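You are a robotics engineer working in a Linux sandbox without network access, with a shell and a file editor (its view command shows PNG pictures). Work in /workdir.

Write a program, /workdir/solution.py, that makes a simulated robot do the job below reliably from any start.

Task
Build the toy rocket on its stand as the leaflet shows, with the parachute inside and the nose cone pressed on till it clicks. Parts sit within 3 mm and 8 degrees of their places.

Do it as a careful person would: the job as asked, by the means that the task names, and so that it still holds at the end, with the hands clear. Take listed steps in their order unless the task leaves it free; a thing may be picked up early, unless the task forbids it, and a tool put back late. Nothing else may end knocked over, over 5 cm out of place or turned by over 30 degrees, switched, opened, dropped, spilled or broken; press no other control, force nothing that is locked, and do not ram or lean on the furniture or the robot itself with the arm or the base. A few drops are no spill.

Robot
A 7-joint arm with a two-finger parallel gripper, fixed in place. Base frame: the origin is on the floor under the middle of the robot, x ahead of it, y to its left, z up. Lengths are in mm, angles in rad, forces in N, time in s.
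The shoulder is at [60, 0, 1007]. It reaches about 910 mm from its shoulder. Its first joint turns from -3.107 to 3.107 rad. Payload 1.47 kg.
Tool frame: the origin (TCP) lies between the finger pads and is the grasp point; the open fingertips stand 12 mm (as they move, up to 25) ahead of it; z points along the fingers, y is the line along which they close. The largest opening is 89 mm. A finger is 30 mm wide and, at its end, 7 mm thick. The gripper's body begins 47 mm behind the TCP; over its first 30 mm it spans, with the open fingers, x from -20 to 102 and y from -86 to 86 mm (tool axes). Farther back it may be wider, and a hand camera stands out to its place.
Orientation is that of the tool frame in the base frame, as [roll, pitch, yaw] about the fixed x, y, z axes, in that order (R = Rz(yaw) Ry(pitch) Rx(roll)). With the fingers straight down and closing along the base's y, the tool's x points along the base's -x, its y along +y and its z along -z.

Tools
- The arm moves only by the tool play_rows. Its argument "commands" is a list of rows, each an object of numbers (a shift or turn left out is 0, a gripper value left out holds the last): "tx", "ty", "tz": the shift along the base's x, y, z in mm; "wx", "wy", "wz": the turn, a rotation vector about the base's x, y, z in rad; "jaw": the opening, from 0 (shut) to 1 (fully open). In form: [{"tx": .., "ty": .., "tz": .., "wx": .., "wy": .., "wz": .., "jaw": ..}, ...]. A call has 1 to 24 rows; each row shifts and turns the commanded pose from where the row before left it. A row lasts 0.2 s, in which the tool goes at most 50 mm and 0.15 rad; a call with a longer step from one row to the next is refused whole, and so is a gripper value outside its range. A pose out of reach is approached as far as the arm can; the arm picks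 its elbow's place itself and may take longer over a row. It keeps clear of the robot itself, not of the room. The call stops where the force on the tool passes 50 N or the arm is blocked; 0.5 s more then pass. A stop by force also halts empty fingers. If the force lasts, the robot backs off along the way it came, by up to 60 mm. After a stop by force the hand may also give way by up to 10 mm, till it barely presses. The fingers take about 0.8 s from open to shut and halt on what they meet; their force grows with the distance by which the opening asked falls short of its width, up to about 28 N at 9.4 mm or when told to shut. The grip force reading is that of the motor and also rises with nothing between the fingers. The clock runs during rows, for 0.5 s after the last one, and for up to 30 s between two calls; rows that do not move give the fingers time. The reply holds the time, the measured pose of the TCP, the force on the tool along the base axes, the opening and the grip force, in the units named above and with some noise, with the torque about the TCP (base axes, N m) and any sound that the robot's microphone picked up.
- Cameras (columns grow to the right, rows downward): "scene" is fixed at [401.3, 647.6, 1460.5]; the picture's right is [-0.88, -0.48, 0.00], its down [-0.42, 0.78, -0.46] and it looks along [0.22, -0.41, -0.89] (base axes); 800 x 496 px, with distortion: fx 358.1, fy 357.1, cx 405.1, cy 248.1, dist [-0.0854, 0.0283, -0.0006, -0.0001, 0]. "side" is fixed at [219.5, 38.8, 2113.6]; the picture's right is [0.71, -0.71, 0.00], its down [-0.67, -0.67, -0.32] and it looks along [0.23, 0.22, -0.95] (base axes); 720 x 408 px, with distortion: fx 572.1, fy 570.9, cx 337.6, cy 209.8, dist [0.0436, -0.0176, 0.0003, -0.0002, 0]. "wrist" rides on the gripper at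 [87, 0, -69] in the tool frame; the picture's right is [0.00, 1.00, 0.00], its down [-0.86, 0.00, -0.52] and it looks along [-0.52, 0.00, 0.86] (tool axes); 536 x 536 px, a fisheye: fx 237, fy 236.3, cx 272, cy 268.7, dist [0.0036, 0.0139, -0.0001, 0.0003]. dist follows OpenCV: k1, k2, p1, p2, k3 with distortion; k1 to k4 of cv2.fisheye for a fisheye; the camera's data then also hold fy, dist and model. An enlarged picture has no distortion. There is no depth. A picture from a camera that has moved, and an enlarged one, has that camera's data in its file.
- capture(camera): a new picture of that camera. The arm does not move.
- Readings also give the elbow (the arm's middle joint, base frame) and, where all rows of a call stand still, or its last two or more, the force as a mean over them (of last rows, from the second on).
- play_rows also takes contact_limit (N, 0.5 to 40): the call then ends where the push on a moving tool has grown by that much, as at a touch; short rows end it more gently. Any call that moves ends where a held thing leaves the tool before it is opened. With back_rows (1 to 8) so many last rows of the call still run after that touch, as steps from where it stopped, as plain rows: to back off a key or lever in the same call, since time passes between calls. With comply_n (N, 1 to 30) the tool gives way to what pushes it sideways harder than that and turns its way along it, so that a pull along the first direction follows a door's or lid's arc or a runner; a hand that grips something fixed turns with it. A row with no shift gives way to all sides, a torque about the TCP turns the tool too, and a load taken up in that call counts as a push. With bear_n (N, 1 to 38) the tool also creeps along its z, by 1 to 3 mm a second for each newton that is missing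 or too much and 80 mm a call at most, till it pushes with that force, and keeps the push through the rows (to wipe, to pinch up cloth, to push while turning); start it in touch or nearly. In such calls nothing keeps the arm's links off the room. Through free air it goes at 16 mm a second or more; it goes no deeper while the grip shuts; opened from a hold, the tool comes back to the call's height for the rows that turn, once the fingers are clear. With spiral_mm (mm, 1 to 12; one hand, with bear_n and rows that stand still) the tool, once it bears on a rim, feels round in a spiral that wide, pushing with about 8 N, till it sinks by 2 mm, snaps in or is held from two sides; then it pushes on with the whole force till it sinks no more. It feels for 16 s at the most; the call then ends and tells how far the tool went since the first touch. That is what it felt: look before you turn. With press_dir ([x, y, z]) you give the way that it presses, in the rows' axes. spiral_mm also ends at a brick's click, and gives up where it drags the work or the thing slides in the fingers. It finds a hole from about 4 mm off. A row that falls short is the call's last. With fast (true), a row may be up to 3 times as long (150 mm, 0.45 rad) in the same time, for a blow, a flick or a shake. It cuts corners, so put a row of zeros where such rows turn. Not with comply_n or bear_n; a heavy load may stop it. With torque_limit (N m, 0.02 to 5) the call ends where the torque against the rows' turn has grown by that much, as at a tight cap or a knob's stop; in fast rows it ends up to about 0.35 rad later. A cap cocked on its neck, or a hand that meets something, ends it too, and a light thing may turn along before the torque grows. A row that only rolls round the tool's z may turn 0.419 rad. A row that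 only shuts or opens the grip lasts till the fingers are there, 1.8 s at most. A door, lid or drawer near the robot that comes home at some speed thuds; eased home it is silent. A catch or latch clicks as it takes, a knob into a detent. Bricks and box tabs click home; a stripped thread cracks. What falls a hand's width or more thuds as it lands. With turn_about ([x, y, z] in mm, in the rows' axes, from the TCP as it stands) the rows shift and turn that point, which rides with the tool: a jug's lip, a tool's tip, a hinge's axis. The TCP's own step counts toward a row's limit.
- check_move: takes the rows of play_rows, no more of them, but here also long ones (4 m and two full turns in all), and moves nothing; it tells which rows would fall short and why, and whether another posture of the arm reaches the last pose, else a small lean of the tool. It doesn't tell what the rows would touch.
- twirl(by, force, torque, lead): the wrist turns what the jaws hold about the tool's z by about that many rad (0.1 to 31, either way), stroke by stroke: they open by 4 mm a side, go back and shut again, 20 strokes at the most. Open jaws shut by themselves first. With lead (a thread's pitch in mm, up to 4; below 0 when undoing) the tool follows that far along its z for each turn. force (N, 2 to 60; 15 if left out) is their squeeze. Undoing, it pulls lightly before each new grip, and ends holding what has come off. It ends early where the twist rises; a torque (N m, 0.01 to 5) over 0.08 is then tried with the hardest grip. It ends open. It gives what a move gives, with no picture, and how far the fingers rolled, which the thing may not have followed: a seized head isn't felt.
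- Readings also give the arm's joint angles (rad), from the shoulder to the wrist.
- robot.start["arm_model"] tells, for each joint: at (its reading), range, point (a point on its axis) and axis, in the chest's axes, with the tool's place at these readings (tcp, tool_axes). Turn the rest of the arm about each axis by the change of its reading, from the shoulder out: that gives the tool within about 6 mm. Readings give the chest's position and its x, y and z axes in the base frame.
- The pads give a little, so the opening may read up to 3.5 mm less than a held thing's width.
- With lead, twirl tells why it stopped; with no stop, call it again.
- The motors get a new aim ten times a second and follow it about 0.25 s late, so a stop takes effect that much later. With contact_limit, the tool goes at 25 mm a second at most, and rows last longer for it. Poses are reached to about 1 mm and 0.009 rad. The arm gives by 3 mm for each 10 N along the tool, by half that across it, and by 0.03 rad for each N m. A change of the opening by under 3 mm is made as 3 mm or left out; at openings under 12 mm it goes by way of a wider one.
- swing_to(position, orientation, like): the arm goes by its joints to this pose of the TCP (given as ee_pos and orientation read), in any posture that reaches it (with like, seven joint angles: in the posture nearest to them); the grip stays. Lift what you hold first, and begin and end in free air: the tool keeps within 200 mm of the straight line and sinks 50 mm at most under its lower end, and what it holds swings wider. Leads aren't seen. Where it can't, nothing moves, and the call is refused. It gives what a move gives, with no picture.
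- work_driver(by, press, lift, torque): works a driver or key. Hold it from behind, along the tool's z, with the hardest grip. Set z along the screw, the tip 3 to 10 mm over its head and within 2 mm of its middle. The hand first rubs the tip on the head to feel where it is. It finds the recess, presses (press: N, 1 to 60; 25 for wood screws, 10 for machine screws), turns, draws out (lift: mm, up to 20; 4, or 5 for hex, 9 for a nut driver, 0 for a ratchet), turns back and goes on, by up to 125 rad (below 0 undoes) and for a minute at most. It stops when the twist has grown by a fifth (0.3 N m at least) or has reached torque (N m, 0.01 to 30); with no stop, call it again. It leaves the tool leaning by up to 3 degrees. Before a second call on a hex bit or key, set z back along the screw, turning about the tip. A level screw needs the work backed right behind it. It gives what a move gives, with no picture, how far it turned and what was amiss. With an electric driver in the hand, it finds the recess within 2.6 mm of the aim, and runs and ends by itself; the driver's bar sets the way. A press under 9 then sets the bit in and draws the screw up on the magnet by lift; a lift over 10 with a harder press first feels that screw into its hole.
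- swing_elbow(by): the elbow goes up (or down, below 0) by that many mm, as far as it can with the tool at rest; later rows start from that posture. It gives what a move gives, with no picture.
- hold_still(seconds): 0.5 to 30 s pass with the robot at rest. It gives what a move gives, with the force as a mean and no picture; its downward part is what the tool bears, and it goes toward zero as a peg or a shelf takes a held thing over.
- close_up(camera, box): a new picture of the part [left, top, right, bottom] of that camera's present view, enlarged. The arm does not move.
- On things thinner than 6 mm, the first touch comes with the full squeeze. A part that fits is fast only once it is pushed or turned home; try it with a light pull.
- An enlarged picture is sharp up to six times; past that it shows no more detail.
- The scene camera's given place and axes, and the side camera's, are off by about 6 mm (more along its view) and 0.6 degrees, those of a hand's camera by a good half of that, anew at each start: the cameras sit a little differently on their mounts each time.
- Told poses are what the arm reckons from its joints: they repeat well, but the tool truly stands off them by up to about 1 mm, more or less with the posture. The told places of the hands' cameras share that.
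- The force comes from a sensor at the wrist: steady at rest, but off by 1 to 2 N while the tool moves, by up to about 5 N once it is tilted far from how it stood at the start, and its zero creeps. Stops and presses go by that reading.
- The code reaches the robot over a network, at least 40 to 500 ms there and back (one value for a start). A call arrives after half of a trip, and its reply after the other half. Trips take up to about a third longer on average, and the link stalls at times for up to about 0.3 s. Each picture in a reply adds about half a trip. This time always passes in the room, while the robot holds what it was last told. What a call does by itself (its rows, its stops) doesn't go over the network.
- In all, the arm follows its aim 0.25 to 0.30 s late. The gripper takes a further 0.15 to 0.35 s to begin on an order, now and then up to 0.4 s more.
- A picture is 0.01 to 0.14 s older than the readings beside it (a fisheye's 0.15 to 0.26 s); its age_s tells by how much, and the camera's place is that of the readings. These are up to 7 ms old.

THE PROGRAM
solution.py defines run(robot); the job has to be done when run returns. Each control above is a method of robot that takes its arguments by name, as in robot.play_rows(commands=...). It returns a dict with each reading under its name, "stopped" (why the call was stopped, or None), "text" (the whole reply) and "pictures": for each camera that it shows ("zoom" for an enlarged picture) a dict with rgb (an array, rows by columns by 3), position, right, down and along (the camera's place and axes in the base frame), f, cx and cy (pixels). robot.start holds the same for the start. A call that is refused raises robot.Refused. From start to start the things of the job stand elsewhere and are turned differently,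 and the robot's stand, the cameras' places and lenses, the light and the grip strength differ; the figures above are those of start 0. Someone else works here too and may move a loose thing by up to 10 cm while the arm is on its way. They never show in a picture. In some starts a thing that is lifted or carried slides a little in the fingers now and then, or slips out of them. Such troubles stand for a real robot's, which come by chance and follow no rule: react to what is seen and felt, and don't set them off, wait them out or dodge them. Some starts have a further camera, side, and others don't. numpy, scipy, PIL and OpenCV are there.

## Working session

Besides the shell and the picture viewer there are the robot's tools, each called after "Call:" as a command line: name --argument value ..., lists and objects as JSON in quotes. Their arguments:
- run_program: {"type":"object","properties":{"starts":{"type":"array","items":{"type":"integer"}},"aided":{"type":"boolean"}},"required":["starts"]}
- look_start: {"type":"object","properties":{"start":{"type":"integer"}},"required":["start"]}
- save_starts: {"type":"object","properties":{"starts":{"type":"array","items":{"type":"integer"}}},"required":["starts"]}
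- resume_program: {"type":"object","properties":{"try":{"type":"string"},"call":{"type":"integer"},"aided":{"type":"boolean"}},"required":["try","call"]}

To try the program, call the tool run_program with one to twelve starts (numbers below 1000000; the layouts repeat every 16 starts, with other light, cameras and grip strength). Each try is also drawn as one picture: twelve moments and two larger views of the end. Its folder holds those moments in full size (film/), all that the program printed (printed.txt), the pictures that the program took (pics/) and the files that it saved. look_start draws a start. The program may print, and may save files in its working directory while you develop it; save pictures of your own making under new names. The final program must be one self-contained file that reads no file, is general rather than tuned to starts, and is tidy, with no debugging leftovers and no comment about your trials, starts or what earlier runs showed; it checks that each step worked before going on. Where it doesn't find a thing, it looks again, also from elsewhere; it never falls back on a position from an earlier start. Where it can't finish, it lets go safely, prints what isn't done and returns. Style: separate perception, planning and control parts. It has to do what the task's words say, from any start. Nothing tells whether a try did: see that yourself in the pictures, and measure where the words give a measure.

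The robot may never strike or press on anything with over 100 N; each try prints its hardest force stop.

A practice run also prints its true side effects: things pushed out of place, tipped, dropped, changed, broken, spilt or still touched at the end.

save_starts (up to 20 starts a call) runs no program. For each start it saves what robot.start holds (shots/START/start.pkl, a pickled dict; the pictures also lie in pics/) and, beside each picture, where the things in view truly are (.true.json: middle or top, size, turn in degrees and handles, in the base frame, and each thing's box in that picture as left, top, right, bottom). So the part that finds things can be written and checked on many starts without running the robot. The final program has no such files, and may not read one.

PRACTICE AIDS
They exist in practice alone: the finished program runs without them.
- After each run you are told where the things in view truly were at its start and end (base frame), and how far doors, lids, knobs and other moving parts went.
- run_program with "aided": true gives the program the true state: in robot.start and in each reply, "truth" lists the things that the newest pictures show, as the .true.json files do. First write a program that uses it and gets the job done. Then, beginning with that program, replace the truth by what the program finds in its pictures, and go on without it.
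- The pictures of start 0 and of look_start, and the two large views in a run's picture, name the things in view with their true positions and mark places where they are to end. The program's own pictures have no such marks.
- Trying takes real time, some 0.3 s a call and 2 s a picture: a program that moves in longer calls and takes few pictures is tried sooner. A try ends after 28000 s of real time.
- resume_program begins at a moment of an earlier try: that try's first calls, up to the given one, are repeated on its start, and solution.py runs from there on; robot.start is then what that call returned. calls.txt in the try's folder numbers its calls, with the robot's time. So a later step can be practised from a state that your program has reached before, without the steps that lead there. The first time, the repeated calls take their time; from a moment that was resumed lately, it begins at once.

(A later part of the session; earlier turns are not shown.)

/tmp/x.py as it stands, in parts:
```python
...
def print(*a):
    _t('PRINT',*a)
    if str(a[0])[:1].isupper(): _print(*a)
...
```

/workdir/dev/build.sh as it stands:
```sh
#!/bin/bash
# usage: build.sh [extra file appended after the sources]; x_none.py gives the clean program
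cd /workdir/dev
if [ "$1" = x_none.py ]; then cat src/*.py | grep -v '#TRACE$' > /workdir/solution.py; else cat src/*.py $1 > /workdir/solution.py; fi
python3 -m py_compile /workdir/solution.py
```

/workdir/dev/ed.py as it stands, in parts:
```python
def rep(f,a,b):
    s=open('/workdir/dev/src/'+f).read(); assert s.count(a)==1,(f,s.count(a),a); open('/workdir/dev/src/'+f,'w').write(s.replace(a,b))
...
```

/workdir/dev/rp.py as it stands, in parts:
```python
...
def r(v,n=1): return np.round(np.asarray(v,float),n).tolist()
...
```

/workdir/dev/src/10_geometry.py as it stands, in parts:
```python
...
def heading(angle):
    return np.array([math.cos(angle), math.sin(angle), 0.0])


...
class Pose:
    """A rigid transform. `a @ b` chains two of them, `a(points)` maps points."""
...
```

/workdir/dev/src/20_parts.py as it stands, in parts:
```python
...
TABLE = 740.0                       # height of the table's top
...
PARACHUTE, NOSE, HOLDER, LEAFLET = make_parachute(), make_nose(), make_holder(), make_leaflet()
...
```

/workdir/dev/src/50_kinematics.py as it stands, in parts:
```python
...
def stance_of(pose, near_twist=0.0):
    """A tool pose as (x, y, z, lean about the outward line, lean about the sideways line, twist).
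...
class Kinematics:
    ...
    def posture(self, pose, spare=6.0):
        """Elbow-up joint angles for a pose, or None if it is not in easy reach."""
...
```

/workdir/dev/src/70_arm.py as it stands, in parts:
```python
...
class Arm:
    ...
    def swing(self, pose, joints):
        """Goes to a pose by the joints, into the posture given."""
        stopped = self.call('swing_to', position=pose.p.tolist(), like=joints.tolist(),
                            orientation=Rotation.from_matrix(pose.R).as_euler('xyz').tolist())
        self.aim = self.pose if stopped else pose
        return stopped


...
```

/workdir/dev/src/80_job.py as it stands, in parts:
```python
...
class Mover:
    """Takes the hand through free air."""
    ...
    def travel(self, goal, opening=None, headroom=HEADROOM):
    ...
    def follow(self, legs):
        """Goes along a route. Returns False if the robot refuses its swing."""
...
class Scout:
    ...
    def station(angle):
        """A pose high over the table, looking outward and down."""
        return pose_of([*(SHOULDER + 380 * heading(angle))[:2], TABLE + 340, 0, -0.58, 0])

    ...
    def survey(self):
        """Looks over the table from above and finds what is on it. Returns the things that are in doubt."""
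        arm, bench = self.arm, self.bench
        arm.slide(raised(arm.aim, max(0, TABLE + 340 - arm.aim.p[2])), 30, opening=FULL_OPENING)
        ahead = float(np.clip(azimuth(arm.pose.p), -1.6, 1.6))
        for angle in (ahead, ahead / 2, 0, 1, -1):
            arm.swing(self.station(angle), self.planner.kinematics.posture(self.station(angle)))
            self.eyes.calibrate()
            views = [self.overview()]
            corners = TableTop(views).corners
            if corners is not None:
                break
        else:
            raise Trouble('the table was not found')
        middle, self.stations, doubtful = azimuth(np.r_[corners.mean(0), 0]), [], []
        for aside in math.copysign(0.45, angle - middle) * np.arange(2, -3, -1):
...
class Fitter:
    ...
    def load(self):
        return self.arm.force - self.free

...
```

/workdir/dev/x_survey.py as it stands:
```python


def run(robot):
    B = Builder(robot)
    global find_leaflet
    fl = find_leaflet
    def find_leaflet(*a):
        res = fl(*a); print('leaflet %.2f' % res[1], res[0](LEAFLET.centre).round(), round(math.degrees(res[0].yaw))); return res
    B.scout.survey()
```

```bash
cd /workdir/dev && sed -n 1,135p src/70_arm.py; sed -n 409,452p src/60_plan.py; grep -n "def pose_of" -B2 -A40 src/10_geometry.py
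```

```text
# ======================================================================================
# Control: the arm, the jaws and the cameras
# ======================================================================================

OUT_OF_REACH = 'out of reach'


class Trouble(Exception):
    """A step did not work out."""


def jaw(opening):
    return float(min(1, opening / FULL_OPENING))


def eased(length):
    """How much of a way is done after each row, if it takes `length` rows at full speed and begins and ends gently."""
    if length < 0.3:
        return np.ones(math.ceil(length))
    speeds = [0.3, 0.7] + [1.0] * max(0, math.ceil(length - 2)) + [0.7, 0.3]
    return np.cumsum(speeds) / sum(speeds)


def blend(start, goal, speed):
    """Poses, one a row, from one stance to another."""
    a, b = pose_of(start), pose_of(goal)
    swing = abs(goal[5] - start[5] + azimuth(b.p) - azimuth(a.p)) + 1.3 * np.linalg.norm((goal - start)[3:5])
    length = max(np.linalg.norm(b.p - a.p) / speed, swing / 0.125)
    return [pose_of(start + share * (goal - start)) for share in eased(length)]


class Arm:
    """Moves the tool, and keeps the last readings."""

    def __init__(self, robot):
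        self.robot = robot
        self.reading = robot.start
        self.aim = self.pose
        self.heard = ''

    @property
    def pose(self):
        return Pose(Rotation.from_euler('xyz', self.reading['orientation']).as_matrix(), self.reading['ee_pos'])

    @property
    def joints(self):
        return np.array(self.reading['joint angles'], float)

    @property
    def stance(self):
        q = self.joints
        return stance_of(self.aim, q[0] + q[2] - q[6] - azimuth(self.aim.p) if abs(q[6]) > 2 else 0.0)

    @property
    def width(self):
        return float(self.reading['width'])

    @property
    def force(self):
        return np.array(self.reading.get('mean force', self.reading['ft_force']), float)

    @property
    def clicked(self):
        return 'snap' in self.heard or 'click' in self.heard

    def call(self, control, **arguments):
        try:
            self.reading = getattr(self.robot, control)(**arguments)
        except self.robot.Refused as refusal:
            raise Trouble(f'{control} was refused: {refusal}') from None
        self.heard += self.reading['text'].lower()
        return self.reading['stopped']

    def play(self, poses, opening=None, rest=1, **options):
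        """Runs through the poses, one a row. Returns why it was stopped, or None."""
        rows, last = [], self.aim
        for pose in poses:
            step = np.r_[pose.p - last.p, turn_vector(pose.R @ last.R.T)]
            count = max(1, math.ceil(np.linalg.norm(step[:3]) / 49), math.ceil(np.linalg.norm(step[3:]) / 0.148))
            rows += [dict(zip(('tx', 'ty', 'tz', 'wx', 'wy', 'wz'), (step / count).tolist())) for _ in range(count)]
            last = pose
        if opening is not None:
            rows[0]['jaw'] = jaw(opening)
        rows += [{'tx': 0.0}] * rest
        size = math.ceil(len(rows) / math.ceil(len(rows) / 24))
        for k in range(0, len(rows), size):
            stopped = self.call('play_rows', commands=rows[k:k + size], **options)
            if not stopped and OUT_OF_REACH in self.reading['text']:
                stopped = OUT_OF_REACH
            if stopped:
                self.aim = self.pose
                return stopped
        self.aim = last
        return None

    def slide(self, goal, speed, **options):
        """A short straight move at `speed` mm a row."""
        count = max(1, math.ceil(np.linalg.norm(goal.p - self.aim.p) / speed),
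                    math.ceil(np.linalg.norm(turn_vector(goal.R @ self.aim.R.T)) / 0.08))
        return self.play([self.aim.between(goal, (k + 1) / count) for k in range(count)], **options)

    def settle(self, goal, point, tolerance):
        """Nudges the tool till a point of the tool frame stands right over its place at `goal`.

        The joints move in steps that are worth most of a millimetre, so this takes a few tries.
        """
        for attempt in range(4):
            error = goal(point) - self.pose(point)
            if math.hypot(error[0], error[1]) < tolerance * (1 + 0.25 * attempt) and abs(error[2]) < 1.2:
                return
            wobble = UP * 0.5 * (-1) ** attempt
            self.play([self.aim.shifted(0.7 * error * [1, 1, 0.6] + wobble)], rest=2)

    def set_jaws(self, opening):
        self.call('play_rows', commands=[{'jaw': jaw(opening)}])

    def wait(self, seconds=0.5):
        self.call('hold_still', seconds=seconds)

    def swing(self, pose, joints):
        """Goes to a pose by the joints, into the posture given."""
        stopped = self.call('swing_to', position=pose.p.tolist(), like=joints.tolist(),
                            orientation=Rotation.from_matrix(pose.R).as_euler('xyz').tolist())
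        self.aim = self.pose if stopped else pose
        return stopped


class Eyes:
    """Takes pictures and gives them their best known pose in the base frame."""

    def __init__(self, robot, arm):
        self.robot, self.arm = robot, arm
        self.lens = robot.start['pictures']['wrist']
    def route(self, joints, start, goal, hand, obstacles, headroom, by_joints, margin):
        """A way from the stance `start` to the tool pose `goal`: up, across and down; None if there is none.

        It is a list of stances, each with the posture to swing into, or with None for a straight move.
        Swinging across keeps the elbow up, which straight moves let wander to the side.
        """
        end = stance_of(goal)
        ends = [(pose.p, hand.gap(pose, obstacles), hand.height(pose)) for pose in (pose_of(start), goal)]

        def clear(pose, q, least):
            need = min([margin] + [gap - 1 + 0.01 * margin * np.linalg.norm(pose.p - p) for p, gap, _ in ends])
            floor = min([headroom] + [low - 3 + 1.5 * max(0, math.hypot(*(pose.p - p)[:2]) - 30) for p, _, low in ends])
            return (hand.gap(pose, obstacles) >= max(need, least) and hand.height(pose) >= floor
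                    and self.arm_gap(q, obstacles) >= 0)

        def follow(stances, swung):
            legs, q = [], joints
            for k, (a, b) in enumerate(zip(stances, stances[1:])):
                if k == swung:
                    posture = self.kinematics.posture(pose_of(b))
                    if posture is None or not all(clear(self.kinematics.forward(step)[0], step, margin + 10)
                                                  for step in np.linspace(q, posture, 30)):
                        return None
                    q = posture
                    legs.append((b, posture))
                elif np.abs(a - b).max() > 1e-6:
                    for pose in blend(a, b, 22):
                        q, miss = self.kinematics.solve(pose, q, 6)
                        if miss > 3 or not clear(pose, q, -math.inf):
                            return None
                    legs.append((b, None))
            return legs

        def ways():
            short = np.linalg.norm((end - start)[:2]) < 130 and np.linalg.norm((end - start)[3:]) < 1.2
            if short or not by_joints:
                yield [start, end], None
            for swung, inward in itertools.product((1, None) if by_joints else (None,), (0, 120)):
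                for height in np.arange(min(start[2], end[2]), TABLE + 420, 25):
                    yield [start, self.waypoint(start, height, inward), self.waypoint(end, height, inward), end], swung

        return next((legs for legs in itertools.starmap(follow, ways()) if legs is not None), None)
```

```bash
cd /workdir/runs && for d in 022_start4 024_start14 027_start47 032_start68 033_start79 035_start76 035_start92; do echo $d; grep -B3 -A1 -n REFUSED $d/trace.txt | cut -c1-150 | grep -v "view\|>> "; done; echo; for f in 0[23]*/trace.txt; do sed -n 2,3p $f | grep -o "q \[.*\]" | head -1; done | sort -u | awk 'NR%4==0' | head -30
```

```text
022_start4
1513-#913 t1489 play_rows 21 [-79.5, 52.4, -8.4]   -> [311.5, -146.8, 990.4] F [-0.2, -0.8, 0.4] w 41.6 q [-0.0, -1.0, -0.4, 2.8, -0.4, 1.1, 0.4] | 
1514:REFUSED swing_to was refused: it found no way there; nothing moved
1515-#914 t1491 play_rows 6 [0.0, -0.0, -50.0]   -> [311.4, -146.9, 939.6] F [-0.2, -0.7, 0.6] w 41.6 q [-0.1, -1.0, -0.5, 2.9, -0.5, 0.9, 0.4] | 
024_start14
988-#585 t923 play_rows 5 [0.0, 0.0, 25.0]   -> [445.7, 261.6, 820.1] F [-1.6, -0.5, -0.6] w 47.6 q [2.4, -0.6, -1.8, 2.7, -2.5, 1.0, 2.3] | 
989-#586 t928 play_rows 20 [120.9, -152.7, 234.3]   -> [566.3, 109.5, 1054.8] F [-1.0, -0.1, -0.2] w 47.6 q [2.5, -0.2, -1.7, 2.0, -1.3, 1.5, 1.1] | 
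990-#587 t932 play_rows 19 [-98.7, 147.3, -234.2]   -> [468.1, 256.6, 819.7] F [-0.1, 0.0, 0.3] w 47.6 q [2.9, -1.2, -1.9, 1.5, -0.8, 1.8, 0.5] | 
991:REFUSED swing_to was refused: it found no way there; nothing moved
992-#588 t934 play_rows 6 [0.3, 0.2, -22.9]   -> [468.3, 256.5, 797.6] F [-0.4, -0.2, 0.0] w 47.6 q [2.9, -1.2, -1.9, 1.5, -0.8, 1.8, 0.5] | 
027_start47
478-#271 t457 play_rows 12 [-16.4, -11.5, 300.0]   -> [535.0, 331.3, 1089.9] F [0.0, 0.4, -0.2] w 41.1 q [0.6, 0.6, 0.0, 0.8, -0.0, 1.9, 0.1] | 
479-#272 t461 play_rows 14 [5.6, 42.8, 144.6]   -> [540.6, 374.1, 1234.6] F [-0.5, -0.1, -0.4] w 41.1 q [0.5, -0.1, 0.1, 1.9, 0.1, 0.5, 0.5] | 
480-#273 t464 play_rows 14 [-32.1, -214.0, -144.6]   -> [508.5, 160.3, 1090.3] F [-1.1, 0.1, -0.4] w 41.1 q [-0.2, -0.6, 0.7, 2.6, -2.3, 0.6, 2.8] | 
481:REFUSED swing_to was refused: it found no way there; nothing moved
482-#274 t467 play_rows 7 [0.0, 0.0, -100.5]   -> [508.8, 160.7, 989.8] F [-1.2, -0.1, -0.2] w 41.1 q [-0.3, -0.3, 0.9, 2.7, -2.3, 1.0, 2.9] | 
032_start68
57-#27 t33 play_rows 3 [1.0, -9.3, 0.0]   -> [348.3, 26.6, 940.6] F [-0.2, -0.1, -0.2] w 88.8 q [0.0, -0.9, 0.1, 2.9, 0.1, 0.8, -0.1] | 
59:REFUSED swing_to was refused: it found no way there; nothing moved
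60-#29 t36 play_rows 9 [-24.3, -145.5, 0.0]   -> [324.1, -119.3, 940.1] F [-0.2, -0.1, -0.1] w 88.8 q [-0.4, -0.9, -0.1, 2.9, -0.1, 0.8, 0.1] | 
033_start79
499-#287 t459 play_rows 12 [-16.4, -11.5, 300.0]   -> [534.8, 332.2, 1088.7] F [-0.5, 0.1, -0.1] w 41.3 q [0.6, 0.6, 0.0, 0.8, -0.0, 1.8, 0.1] | 
500-#288 t462 play_rows 14 [-6.3, 39.3, 159.6]   -> [528.8, 371.0, 1248.3] F [-0.7, -0.1, -0.4] w 41.3 q [0.5, -0.2, 0.1, 1.8, -0.0, 0.5, 0.6] | 
501-#289 t466 play_rows 14 [-18.5, -209.2, -159.6]   -> [510.2, 161.8, 1088.9] F [-0.7, -0.1, -0.5] w 41.3 q [-0.3, -0.6, 0.8, 2.6, -2.2, 0.6, 2.8] | 
502:REFUSED swing_to was refused: it found no way there; nothing moved
503-#290 t468 play_rows 7 [0.0, 0.0, -99.2]   -> [509.5, 162.7, 989.6] F [-0.5, -0.2, -0.0] w 41.3 q [-0.4, -0.3, 1.0, 2.7, -2.3, 1.0, 2.9] | 
035_start76
3-#2 t5 swing_to 0 [0.0, 0.0, 0.0]   -> [427.0, -98.1, 1079.7] F [-0.3, 0.2, 0.1] w 88.8 q [-0.3, -0.8, 0.0, 2.6, -0.0, 0.7, 0.0] | 
6:REFUSED swing_to was refused: it found no way there; nothing moved
7-#6 t8 play_rows 11 [-114.9, -186.2, 0.0]   -> [312.2, -284.3, 1080.0] F [-0.2, -0.2, 0.1] w 88.8 q [-0.4, -0.8, -0.3, 2.6, -0.4, 0.8, 0.3] | 
035_start92
12-#10 t16 swing_to 0 [0.0, 0.0, 0.0]   -> [432.1, -76.8, 1080.1] F [-0.1, -0.9, -0.2] w 88.9 q [-0.2, -0.8, -0.0, 2.6, -0.0, 0.8, 0.0] | 
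15:REFUSED swing_to was refused: it found no way there; nothing moved
16-#12 t19 play_rows 9 [-70.5, -154.2, 0.0]   -> [361.3, -230.9, 1079.5] F [-0.1, -0.3, -0.7] w 88.9 q [-0.4, -0.8, -0.2, 2.6, -0.3, 0.8, 0.2] | 

q [-0.7, -0.2, 0.2, 2.0, 0.0, 1.4, 2.6]
q [-1.2, 0.0, 0.5, 1.7, -0.0, 1.4, 2.4]
q [-1.6, -0.9, 1.0, 2.0, 0.8, 1.7, 2.5]
q [-1.7, -0.8, 1.0, 2.0, 0.7, 1.6, 2.3]
q [0.3, 0.0, 0.1, 1.7, -0.0, 1.4, -2.7]
q [0.6, -0.1, 0.0, 1.8, 0.0, 1.4, -2.6]
q [0.7, 0.0, 0.1, 1.7, -0.0, 1.4, -2.4]
q [0.9, -0.2, 0.0, 2.0, 0.0, 1.4, -2.2]
q [1.0, -0.2, 0.0, 1.9, 0.0, 1.4, -2.1]
q [1.1, -0.2, 0.0, 2.0, 0.0, 1.4, -2.1]
q [1.2, -0.0, 0.1, 1.8, 0.0, 1.4, -1.9]
q [1.2, -0.4, 0.0, 2.2, 0.0, 1.4, -1.9]
q [1.3, -0.8, -0.9, 2.0, -0.6, 1.6, -2.6]
q [1.4, -0.7, -1.0, 2.0, -0.6, 1.6, -2.6]
q [1.4, 1.0, -2.1, 2.0, 0.8, 1.8, 2.3]
q [1.5, -0.7, -0.9, 2.0, -0.5, 1.6, -2.4]
q [1.6, -0.6, -1.0, 2.0, -0.5, 1.5, -2.4]
q [1.7, -0.7, -1.0, 2.0, -0.6, 1.5, -2.4]
```

```bash
cd /workdir/dev && python3 - <<'PY'
exec(open('ed.py').read())
rep('80_job.py',"380 * heading(angle))[:2], TABLE + 340, 0, -0.58, 0]","410 * heading(angle))[:2], TABLE + 350, 0, -0.5, 0]")
rep('80_job.py',"""            arm.swing(self.station(angle), self.planner.kinematics.posture(self.station(angle)))
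""","""            station = self.station(angle)
            if not self.mover.follow([(stance_of(station), self.planner.kinematics.posture(station))]):
                self.mover.travel(station)
""")
PY
cat >> x_survey.py <<'PY'


_follow, _count = Mover.follow, [0]
def _refusing(self, legs):
    _count[0] += 1
    if _count[0] <= 2 and any(p is not None for _, p in legs) and round(self.arm.robot.start['ee_pos'][0]) % 2 == 0:
        print('pretend refusal'); return False
    return _follow(self, legs)
Mover.follow = _refusing
PY
cat x_dbg.py x_survey.py > /tmp/x.py; bash build.sh /tmp/x.py
```

```text
(no output)
```

Call:
run_program --starts '[76,92,100,88,78,93,79]' --aided true

```text
start 76: the program ran to its end; ended at 13 s after 13 calls; force stops 0; side effects: none; picture: runs/036_start76/film.png
truly, at the start (base frame, mm): rocket stand middle [536.0, -94.0, 768.0], turned 4.0 degrees; tail section middle [346.0, 241.0, 776.0], turned -15.0 degrees; rocket fin middle [427.0, -248.0, 778.0], turned -82.0 degrees; rocket fin middle [490.0, -240.0, 778.0], turned -82.0 degrees; rocket fin middle [438.0, -332.0, 778.0], turned -82.0 degrees; rocket fin middle [502.0, -323.0, 778.0], turned -82.0 degrees; body tube middle [415.0, 182.0, 787.0], turned -30.0 degrees; rolled parachute middle [321.0, 17.0, 771.0], turned -21.0 degrees; nose cone middle [414.0, -5.0, 759.0], turned -85.0 degrees; fin holder middle [464.0, -284.0, 752.0], turned -82.0 degrees; leaflet middle [780.0, -208.0, 873.0], turned -81.0 degrees
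truly, at the end (base frame, mm): rocket stand middle [536.0, -94.0, 768.0], turned 4.0 degrees; tail section middle [346.0, 241.0, 776.0], turned -15.0 degrees; rocket fin middle [427.0, -248.0, 778.0], turned -82.0 degrees; rocket fin middle [490.0, -240.0, 778.0], turned -82.0 degrees; rocket fin middle [438.0, -332.0, 778.0], turned -82.0 degrees; rocket fin middle [502.0, -323.0, 778.0], turned -82.0 degrees; body tube middle [415.0, 182.0, 787.0], turned -30.0 degrees; rolled parachute middle [321.0, 17.0, 771.0], turned -21.0 degrees; nose cone middle [414.0, -5.0, 759.0], turned -85.0 degrees; fin holder middle [464.0, -284.0, 752.0], turned -82.0 degrees

start 92: the program ran to its end; ended at 30 s after 16 calls; force stops 0; side effects: none; picture: runs/036_start92/film.png
truly, at the start (base frame, mm): rocket stand middle [536.0, -94.0, 768.0], turned 4.0 degrees; tail section middle [346.0, 241.0, 776.0], turned -15.0 degrees; rocket fin middle [427.0, -248.0, 778.0], turned -82.0 degrees; rocket fin middle [490.0, -240.0, 778.0], turned -82.0 degrees; rocket fin middle [438.0, -332.0, 778.0], turned -82.0 degrees; rocket fin middle [502.0, -323.0, 778.0], turned -82.0 degrees; body tube middle [415.0, 182.0, 787.0], turned -30.0 degrees; rolled parachute middle [321.0, 17.0, 771.0], turned -21.0 degrees; nose cone middle [414.0, -5.0, 759.0], turned -85.0 degrees; fin holder middle [464.0, -284.0, 752.0], turned -82.0 degrees; leaflet middle [780.0, -208.0, 873.0], turned -81.0 degrees
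truly, at the end (base frame, mm): rocket stand middle [536.0, -94.0, 768.0], turned 4.0 degrees; tail section middle [346.0, 241.0, 776.0], turned -15.0 degrees; rocket fin middle [427.0, -248.0, 778.0], turned -82.0 degrees; rocket fin middle [490.0, -240.0, 778.0], turned -82.0 degrees; rocket fin middle [438.0, -332.0, 778.0], turned -82.0 degrees; rocket fin middle [502.0, -323.0, 778.0], turned -82.0 degrees; body tube middle [415.0, 182.0, 787.0], turned -30.0 degrees; rolled parachute middle [321.0, 17.0, 771.0], turned -21.0 degrees; nose cone middle [414.0, -5.0, 759.0], turned -85.0 degrees; fin holder middle [464.0, -284.0, 752.0], turned -82.0 degrees

start 100: the program ran to its end; ended at 17 s after 13 calls; force stops 0; side effects: none; picture: runs/036_start100/film.png
truly, at the start (base frame, mm): rocket stand middle [393.0, -195.0, 768.0], turned -71.0 degrees; tail section middle [361.0, -52.0, 776.0], turned -68.0 degrees; rocket fin middle [443.0, -475.0, 778.0], turned -56.0 degrees; rocket fin middle [496.0, -439.0, 778.0], turned -56.0 degrees; rocket fin middle [489.0, -544.0, 778.0], turned -56.0 degrees; rocket fin middle [543.0, -509.0, 778.0], turned -56.0 degrees; body tube middle [568.0, -165.0, 787.0], turned 9.0 degrees; rolled parachute middle [525.0, 22.0, 771.0], turned -4.0 degrees; nose cone middle [610.0, -40.0, 760.0], turned 84.0 degrees; fin holder middle [492.0, -491.0, 752.0], turned -56.0 degrees; leaflet middle [814.0, -119.0, 873.0], turned -90.0 degrees
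truly, at the end (base frame, mm): rocket stand middle [393.0, -195.0, 768.0], turned -71.0 degrees; tail section middle [361.0, -52.0, 776.0], turned -68.0 degrees; rocket fin middle [443.0, -475.0, 778.0], turned -56.0 degrees; rocket fin middle [496.0, -439.0, 778.0], turned -56.0 degrees; rocket fin middle [489.0, -544.0, 778.0], turned -56.0 degrees; rocket fin middle [543.0, -509.0, 778.0], turned -56.0 degrees; body tube middle [568.0, -165.0, 787.0], turned 9.0 degrees; rolled parachute middle [525.0, 22.0, 771.0], turned -4.0 degrees; nose cone middle [610.0, -40.0, 760.0], turned 84.0 degrees; fin holder middle [492.0, -491.0, 752.0], turned -56.0 degrees

start 88: the program ran to its end; ended at 20 s after 14 calls; force stops 0; side effects: none; picture: runs/036_start88/film.png
truly, at the start (base frame, mm): rocket stand middle [653.0, 223.0, 768.0], turned -50.0 degrees; tail section middle [552.0, 112.0, 776.0], turned 66.0 degrees; rocket fin middle [641.0, -9.0, 778.0], turned -65.0 degrees; rocket fin middle [699.0, 18.0, 778.0], turned -65.0 degrees; rocket fin middle [676.0, -85.0, 778.0], turned -65.0 degrees; rocket fin middle [734.0, -58.0, 778.0], turned -65.0 degrees; body tube middle [553.0, 378.0, 787.0], turned 175.0 degrees; rolled parachute middle [315.0, 397.0, 771.0], turned -139.0 degrees; nose cone middle [383.0, 253.0, 759.0], turned -44.0 degrees; fin holder middle [687.0, -33.0, 752.0], turned -65.0 degrees
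truly, at the end (base frame, mm): rocket stand middle [653.0, 223.0, 768.0], turned -50.0 degrees; tail section middle [552.0, 112.0, 776.0], turned 66.0 degrees; rocket fin middle [641.0, -9.0, 778.0], turned -65.0 degrees; rocket fin middle [699.0, 18.0, 778.0], turned -65.0 degrees; rocket fin middle [676.0, -85.0, 778.0], turned -65.0 degrees; rocket fin middle [734.0, -58.0, 778.0], turned -65.0 degrees; body tube middle [553.0, 378.0, 787.0], turned 175.0 degrees; rolled parachute middle [315.0, 397.0, 771.0], turned -139.0 degrees; nose cone middle [383.0, 253.0, 759.0], turned -44.0 degrees

start 78: the program ran to its end; ended at 15 s after 12 calls; force stops 0; side effects: none; picture: runs/036_start78/film.png
truly, at the start (base frame, mm): rocket stand middle [438.0, 527.0, 768.0], turned -30.0 degrees; tail section middle [556.0, 288.0, 776.0], turned 172.0 degrees; rocket fin middle [636.0, 214.0, 778.0], turned -53.0 degrees; rocket fin middle [687.0, 252.0, 778.0], turned -53.0 degrees; rocket fin middle [686.0, 147.0, 778.0], turned -53.0 degrees; rocket fin middle [737.0, 185.0, 778.0], turned -53.0 degrees; body tube middle [184.0, 424.0, 787.0], turned -148.0 degrees; rolled parachute middle [590.0, 423.0, 771.0], turned 168.0 degrees; nose cone middle [369.0, 383.0, 759.0], turned -155.0 degrees; fin holder middle [686.0, 201.0, 752.0], turned -53.0 degrees
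truly, at the end (base frame, mm): rocket stand middle [438.0, 527.0, 768.0], turned -30.0 degrees; tail section middle [556.0, 288.0, 776.0], turned 172.0 degrees; rocket fin middle [636.0, 214.0, 778.0], turned -53.0 degrees; rocket fin middle [687.0, 252.0, 778.0], turned -53.0 degrees; rocket fin middle [686.0, 147.0, 778.0], turned -53.0 degrees; rocket fin middle [737.0, 185.0, 778.0], turned -53.0 degrees; body tube middle [184.0, 424.0, 787.0], turned -148.0 degrees; rolled parachute middle [590.0, 423.0, 771.0], turned 168.0 degrees; nose cone middle [369.0, 383.0, 759.0], turned -155.0 degrees

start 93: the program ran to its end; ended at 18 s after 14 calls; force stops 0; side effects: none; picture: runs/036_start93/film.png
truly, at the start (base frame, mm): rocket stand middle [488.0, 422.0, 768.0], turned -36.0 degrees; tail section middle [543.0, 124.0, 776.0], turned -52.0 degrees; rocket fin middle [700.0, 63.0, 778.0], turned -7.0 degrees; rocket fin middle [708.0, 126.0, 778.0], turned -7.0 degrees; rocket fin middle [783.0, 52.0, 778.0], turned -7.0 degrees; rocket fin middle [792.0, 115.0, 778.0], turned -7.0 degrees; body tube middle [554.0, 237.0, 787.0], turned -1.0 degrees; rolled parachute middle [359.0, 393.0, 771.0], turned -137.0 degrees; nose cone middle [651.0, 369.0, 760.0], turned -83.0 degrees
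truly, at the end (base frame, mm): rocket stand middle [488.0, 422.0, 768.0], turned -36.0 degrees; tail section middle [543.0, 124.0, 776.0], turned -52.0 degrees; rocket fin middle [700.0, 63.0, 778.0], turned -7.0 degrees; rocket fin middle [708.0, 126.0, 778.0], turned -7.0 degrees; rocket fin middle [783.0, 52.0, 778.0], turned -7.0 degrees; rocket fin middle [792.0, 115.0, 778.0], turned -7.0 degrees; body tube middle [554.0, 237.0, 787.0], turned -1.0 degrees; rolled parachute middle [359.0, 393.0, 771.0], turned -137.0 degrees; nose cone middle [651.0, 369.0, 760.0], turned -83.0 degrees

start 79: the program ran to its end; ended at 18 s after 14 calls; force stops 0; side effects: none; picture: runs/036_start79/film.png
truly, at the start (base frame, mm): rocket stand middle [501.0, 162.0, 768.0], turned -123.0 degrees; tail section middle [334.0, 277.0, 776.0], turned 177.0 degrees; rocket fin middle [707.0, 15.0, 778.0], turned -45.0 degrees; rocket fin middle [752.0, 60.0, 778.0], turned -45.0 degrees; rocket fin middle [766.0, -44.0, 778.0], turned -45.0 degrees; rocket fin middle [811.0, 1.0, 778.0], turned -45.0 degrees; body tube middle [297.0, 478.0, 787.0], turned 110.0 degrees; rolled parachute middle [455.0, 356.0, 771.0], turned -117.0 degrees; nose cone middle [557.0, 347.0, 760.0], turned -22.0 degrees
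truly, at the end (base frame, mm): rocket stand middle [501.0, 162.0, 768.0], turned -123.0 degrees; tail section middle [334.0, 277.0, 776.0], turned 177.0 degrees; rocket fin middle [707.0, 15.0, 778.0], turned -45.0 degrees; rocket fin middle [752.0, 60.0, 778.0], turned -45.0 degrees; rocket fin middle [766.0, -44.0, 778.0], turned -45.0 degrees; rocket fin middle [811.0, 1.0, 778.0], turned -45.0 degrees; body tube middle [297.0, 478.0, 787.0], turned 110.0 degrees; rolled parachute middle [455.0, 356.0, 771.0], turned -117.0 degrees; nose cone middle [557.0, 347.0, 760.0], turned -22.0 degrees
```

```bash
cd /workdir/runs && for d in 036_*; do echo -n "$d "; grep -m6 "^  search" $d/trace.txt | sed -E 's/  search ([a-z]+)[a-z ]* ([0-9.]+[UL]).*/\1 \2/' | tr '\n' ' '; grep "PRINT leaflet" $d/trace.txt; grep -c "REFUSED\|pretend" $d/trace.txt; done; grep "^#\|REFUSED\|pretend" 036_start92/trace.txt | cut -c1-150;  grep "^#\|REFUSED\|pretend" 036_start100/trace.txt | cut -c1-150; python3 - <<'PY'
import pickle
for lay,(R) in enumerate(pickle.load(open('/workdir/dev/worlds.pkl','rb')).values() if isinstance(pickle.load(open('/workdir/dev/worlds.pkl','rb')),dict) else pickle.load(open('/workdir/dev/worlds.pkl','rb'))):
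    pass
PY
cd ../dev; cat > lf.py <<'PY'
exec(open('/workdir/dev/rp.py').read())
import pickle
W=pickle.load(open('/workdir/dev/worlds.pkl','rb'))
for lay in (4,8,12,13,14,15):
    for n,R,p in W[lay]['things']:
        if n=='leaflet': P=Pose(R,p); print(lay,r(P(LEAFLET.centre),0),round(math.degrees(P.yaw)))
PY
python3 lf.py
```

```text
036_start100 fin 0.83U stand 0.93U nose 0.90L parachute 0.63U tail 0.82U body 0.55U PRINT leaflet 0.78 [ 819. -117.  880.] 0
0
036_start76 fin 0.88U stand 0.93U nose 0.89L parachute 0.64U tail 0.78U body 0.47U PRINT leaflet 0.65 [ 793. -207.  880.] 9
0
036_start78 fin 0.83U stand 0.91U nose 0.89L parachute 0.55U tail 0.80U body 0.50U PRINT leaflet 0.85 [787. 507. 880.] 40
2
036_start79 fin 0.84U stand 0.90U nose 0.87L parachute 0.61U tail 0.79U body 0.57U PRINT leaflet 0.86 [866. 333. 880.] 51
2
036_start88 fin 0.84U stand 0.94U nose 0.87L parachute 0.62U tail 0.80U body 0.66U PRINT leaflet 0.86 [764. 426. 880.] 46
2
036_start92 fin 0.89U stand 0.92U nose 0.89L parachute 0.58U tail 0.76U body 0.46U PRINT leaflet 0.78 [ 782. -206.  880.] 9
2
036_start93 fin 0.82U stand 0.91U nose 0.86L parachute 0.61U tail 0.83U body 0.56U PRINT leaflet 0.84 [768. 526. 880.] 52
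2
#1 t2 play_rows 5 [0.0, 0.0, 92.8]  [1.0] -> [461.3, -31.1, 1080.0] F [0.0, 0.0, -0.2] w 88.9 q [1.4, 1.0, -2.1, 1.9, 0.8, 1.8, 2.3] | 
PRINT pretend refusal
PRINT pretend refusal
#2 t6 play_rows 17 [3.7, -0.5, 5.3]   -> [464.7, -30.4, 1084.8] F [-0.3, -0.9, -0.3] w 88.9 q [1.8, 0.8, -2.3, 2.2, 0.7, 1.4, 0.8] | 
#3 t10 play_rows 17 [3.3, -0.4, 4.7]   -> [467.9, -30.5, 1088.8] F [-0.0, -1.0, -0.1] w 88.9 q [2.2, 0.8, -2.5, 2.4, 0.7, 1.0, -0.5] | 
#7 t15 play_rows 5 [0.0, 0.0, 50.0]   -> [468.0, -31.0, 1139.1] F [0.1, -1.0, -0.1] w 88.9 q [2.2, 0.8, -2.6, 2.2, 0.6, 1.1, -0.5] | 
#8 t19 swing_to 0 [0.0, 0.0, 0.0]   -> [400.5, 229.4, 1140.1] F [0.0, -1.6, 0.2] w 88.9 q [0.6, -0.6, 0.0, 2.3, 0.0, 1.0, -0.0] | 
#9 t21 play_rows 6 [0.0, 0.0, -50.0]   -> [400.0, 229.6, 1090.3] F [-0.0, -1.6, 0.3] w 88.9 q [0.6, -0.6, 0.0, 2.4, 0.0, 0.8, -0.0] | 
#11 t24 swing_to 0 [0.0, 0.0, 0.0]   -> [466.0, 58.1, 1090.2] F [0.1, -1.2, 0.0] w 88.9 q [0.1, -0.6, -0.0, 2.4, 0.0, 0.8, -0.0] | 
#13 t26 swing_to 0 [0.0, 0.0, 0.0]   -> [450.7, -123.9, 1090.2] F [-0.3, -0.5, -0.3] w 88.9 q [-0.3, -0.6, 0.0, 2.4, 0.0, 0.8, -0.0] | 
#15 t29 swing_to 0 [0.0, 0.0, 0.0]   -> [359.2, -280.7, 1090.0] F [-0.1, -0.1, -0.6] w 88.9 q [-0.7, -0.6, -0.0, 2.4, -0.0, 0.8, 0.0] | 
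#1 t1 play_rows 3 [0.0, 0.0, 49.9]  [1.0] -> [421.0, -191.5, 1080.3] F [-0.1, 0.3, -0.2] w 88.8 q [-0.7, -0.2, 0.2, 2.0, 0.0, 1.4, 2.6] | 
#2 t5 swing_to 0 [0.0, 0.0, 0.0]   -> [421.5, -192.2, 1089.6] F [0.0, -0.3, -0.3] w 88.8 q [-0.5, -0.6, -0.0, 2.4, -0.0, 0.8, 0.0] | 
#6 t9 swing_to 0 [0.0, 0.0, 0.0]   -> [439.3, 156.7, 1090.4] F [-0.1, -0.2, 0.2] w 88.8 q [0.4, -0.6, 0.0, 2.4, 0.0, 0.8, 0.0] | 
#8 t11 swing_to 0 [0.0, 0.0, 0.0]   -> [468.7, -25.3, 1090.2] F [-0.1, -0.4, -0.4] w 88.8 q [-0.1, -0.6, -0.0, 2.4, -0.0, 0.8, 0.0] | 
#10 t13 swing_to 0 [0.0, 0.0, 0.0]   -> [417.4, -200.6, 1090.0] F [-0.1, -0.3, 0.1] w 88.8 q [-0.5, -0.6, -0.0, 2.4, -0.0, 0.8, 0.0] | 
#12 t16 swing_to 0 [0.0, 0.0, 0.0]   -> [295.2, -335.9, 1090.1] F [0.1, -0.1, -0.1] w 88.8 q [-0.9, -0.6, -0.0, 2.4, -0.0, 0.8, 0.0] | 
4 [817.0, -117.0, 880.0] 0
8 [765.0, 424.0, 880.0] 46
12 [788.0, -206.0, 880.0] 9
13 [768.0, 525.0, 880.0] 53
14 [786.0, 504.0, 880.0] 40
15 [864.0, 330.0, 880.0] 52
```

```bash
cd /workdir/runs && sed -n 60,112p 034_start100/trace.txt | grep -v ">> travel" | sed -E 's/ q \[.*\] \|//' | cut -c1-140
```

```text
#35 t50 play_rows 6 [0.0, 0.0, 100.0]   -> [361.0, -52.2, 910.1] F [0.1, -0.1, -0.6] w 41.9 
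#36 t52 play_rows 8 [16.5, -134.3, -0.2]   -> [377.4, -187.1, 909.6] F [-0.1, 0.4, -0.5] w 41.9 
#37 t54 play_rows 6 [-0.0, 0.0, -22.5]   -> [377.9, -186.9, 887.1] F [-0.1, -0.0, -0.5] w 41.9 
  held o015 tail section share 0.93 slid [0.06, -0.05, -0.28] turn [-0.002, 0.001, 0.001]
#39 t57 play_rows 6 [0.0, 0.0, -25.0] {'contact_limit': 4}  -> [377.6, -186.2, 861.6] F [-0.1, -0.1, -0.5] w 41.9 
  held o016 tail section share 0.93 slid [-0.14, -0.0, 0.13] turn [-0.0, 0.0, -0.0]
  fit o017 stand share 0.82 at [393.4, -195.3, 740.5] yaw 17.6 axis [-0.0, -0.0, 1.0] moved [0.5, -0.3, 0.5]
#41 t60 play_rows 3 [16.7, -8.3, 0.0]   -> [394.9, -194.9, 861.4] F [0.2, 0.2, -0.5] w 41.6 
#42 t62 play_rows 5 [0.0, 0.0, -13.1] {'contact_limit': 4}  -> [394.2, -195.3, 848.5] F [0.1, 0.1, -0.4] w 41.6 
#43 t63 play_rows 3 [-0.2, -0.3, 0.7]   -> [394.5, -195.3, 849.7] F [0.1, 0.1, -0.3] w 41.6 
#44 t65 play_rows 3 [-0.4, -0.3, -0.8]   -> [393.4, -195.5, 848.4] F [0.0, 0.2, -0.3] w 41.6 
#45 t66 play_rows 3 [0.4, -0.1, 0.8]   -> [393.9, -195.6, 849.0] F [-0.0, 0.1, -0.3] w 41.6 
#46 t68 play_rows 13 [0.0, 0.0, -32.4] {'contact_limit': 6}  -> [394.1, -195.7, 844.6] F [-0.7, 0.5, -0.1] w 41.6 stopped in row 4: the forc
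PRINT   press 28.51 [-0.7  0.4  0.2]
#47 t69 play_rows 4 [-0.1, 0.1, -2.0]   -> [394.2, -195.7, 844.6] F [-1.9, 1.3, 5.0] w 41.6 
PRINT   press 28.51 [-1.9  1.2  5.3]
#48 t71 play_rows 4 [-0.3, 0.2, -2.0]   -> [394.2, -195.8, 844.5] F [-3.6, 2.3, 9.6] w 41.6 
PRINT   press 28.42 [-3.6  2.2  9.9]
#49 t73 play_rows 4 [-0.5, 0.3, -2.0]   -> [393.6, -195.5, 843.8] F [-4.4, 2.8, 11.8] w 41.6 
PRINT   press 27.72 [-4.4  2.7 12.1]
#50 t74 play_rows 4 [-0.7, 0.4, -2.0]   -> [393.5, -195.4, 843.8] F [-4.5, 2.3, 15.3] w 41.6 
PRINT   press 27.71 [-4.5  2.2 15.6]
#51 t76 play_rows 4 [0.0, 0.0, 6.6]   -> [393.3, -195.4, 843.8] F [1.6, 0.8, 2.1] w 41.6 
PRINT tail section left 27.71 planned 0.0
#52 t79 play_rows 12 [0.0, 0.0, 44.0]   -> [392.3, -194.7, 887.5] F [-0.1, 0.4, -0.3] w 41.6 
PRINT Trying again: the tail section did not go in
>> advance tail section stand
>> insert stand
#53 t81 play_rows 6 [-14.6, 7.4, -0.1]   -> [378.0, -187.2, 887.1] F [0.0, 0.2, -0.3] w 41.6 
  held o018 tail section share 0.95 slid [0.4, -0.01, 0.04] turn [-0.008, -0.005, -0.099]
#55 t84 play_rows 6 [0.0, 0.0, -25.0] {'contact_limit': 4}  -> [378.4, -187.3, 862.1] F [0.0, 0.2, -0.4] w 41.6 
  held o019 tail section share 0.96 slid [0.06, -0.02, -0.01] turn [-0.001, -0.002, -0.004]
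  fit o020 stand share 0.84 at [393.6, -195.1, 740.5] yaw 20.2 axis [-0.0, 0.0, 1.0] moved [0.2, 0.2, 0.5]
#57 t87 play_rows 3 [15.8, -7.8, 0.0]   -> [393.6, -195.1, 861.6] F [-0.3, 0.1, -0.6] w 41.6 
#58 t89 play_rows 5 [0.0, 0.0, -13.0] {'contact_limit': 4}  -> [394.2, -195.3, 849.5] F [0.1, 0.2, -0.6] w 41.6 
#59 t90 play_rows 3 [-0.5, 0.1, 0.3]   -> [394.2, -195.3, 849.4] F [0.1, 0.2, -0.5] w 41.6 
#60 t92 play_rows 3 [-0.5, 0.1, -0.6]   -> [392.8, -195.1, 849.1] F [0.2, 0.2, -0.5] w 41.6 
#61 t93 play_rows 3 [0.5, -0.0, 0.5]   -> [392.8, -195.1, 849.2] F [0.3, 0.3, -0.4] w 41.6 
#62 t95 play_rows 3 [0.5, -0.0, -0.5]   -> [394.3, -195.0, 848.9] F [0.2, 0.2, -0.6] w 41.6 
#63 t96 play_rows 13 [0.0, 0.0, -32.3] {'contact_limit': 6}  -> [393.5, -195.1, 843.7] F [-0.3, 0.4, -0.1] w 41.6 stopped in row 4: the forc
PRINT   press 27.58 [-0.5  0.2  0.6]
#64 t98 play_rows 4 [-0.1, 0.0, -2.0]   -> [393.7, -195.2, 843.8] F [-2.0, 1.3, 4.6] w 41.6 
PRINT   press 27.68 [-2.2  1.1  5.3]
#65 t100 play_rows 4 [-0.3, 0.2, -2.0]   -> [393.7, -195.2, 843.7] F [-3.8, 2.3, 9.3] w 41.6 
PRINT   press 27.58 [-3.9  2.1  9.9]
#66 t101 play_rows 4 [-0.6, 0.3, -2.0]   -> [393.1, -194.5, 837.7] F [-0.2, -0.4, -0.4] w 41.6 
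PRINT   press 21.58 [-0.4 -0.6  0.3]
#67 t103 play_rows 4 [-0.1, -0.1, -2.0]   -> [393.1, -194.5, 836.5] F [-0.1, 0.1, -0.2] w 41.6 
PRINT   press 20.38 [-0.2 -0.1  0.4]
#68 t104 play_rows 4 [-0.0, -0.0, -2.0]   -> [393.2, -194.7, 834.2] F [-0.0, 0.0, -0.2] w 41.6 
PRINT   press 18.08 [-0.2 -0.2  0.4]
```

```bash
cd /workdir/dev && mkdir -p bak/src_037 && cp src/*.py bak/src_037/ && awk 'length>120' src/*.py; bash build.sh x_dbg.py; tail -3 ../solution.py | cut -c1-100; cat > chk.py <<'PY'
"""hardest forces and retries of a run's traces"""
import sys,glob,re
import numpy as np
for d in sorted(glob.glob(f'/workdir/runs/{sys.argv[1]}_*')):
    t=open(d+'/trace.txt').read()
    F=[np.linalg.norm(eval(m)) for m in re.findall(r' F (\[[^\]]*\])',t)]
    sc=re.findall(r'^  search [a-z ]+ ([0-9.]+)[UL]',t,re.M)[:6]
    print(d.split('/')[-1],'maxF %.0f'%max(F),'refused',t.count('REFUSED'),'locate',t.count('>> locate'),'push',t.count('>> push_home'),' '.join(sc))
PY
python3 chk.py 034
```

```text
    except Trouble: raise
    except Exception: _print(_tb.format_exc()); raise
Builder.build=_rb2
034_start100 maxF 31 refused 0 locate 1 push 1 0.82 0.93 0.90 0.64 0.87 0.54
034_start110 maxF 26 refused 0 locate 0 push 1 0.79 0.94 0.88 0.66 0.83 0.50
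034_start86 maxF 32 refused 0 locate 1 push 1 0.81 0.93 0.89 0.63 0.82 0.53
034_start87 maxF 26 refused 0 locate 1 push 1 0.86 0.93 0.84 0.62 0.68 0.56
034_start88 maxF 28 refused 0 locate 1 push 2 0.85 0.94 0.87 0.64 0.81 0.68
034_start91 maxF 31 refused 0 locate 0 push 1 0.89 0.93 0.84 0.52 0.82 0.57
034_start92 maxF 25 refused 0 locate 3 push 1 0.89 0.92 0.89 0.29 0.33 0.26
034_start93 maxF 29 refused 0 locate 0 push 2 0.81 0.91 0.87 0.63 0.85 0.58
034_start94 maxF 23 refused 0 locate 2 push 3 0.81 0.93 0.88 0.60 0.81 0.51
034_start95 maxF 20 refused 0 locate 0 push 3 0.83 0.91 0.87 0.62 0.81 0.54
034_start96 maxF 18 refused 0 locate 0 push 1 0.86 0.89 0.87 0.59 0.88 0.56
034_start98 maxF 32 refused 0 locate 0 push 2 0.86 0.90 0.87 0.60 0.79 0.57
```

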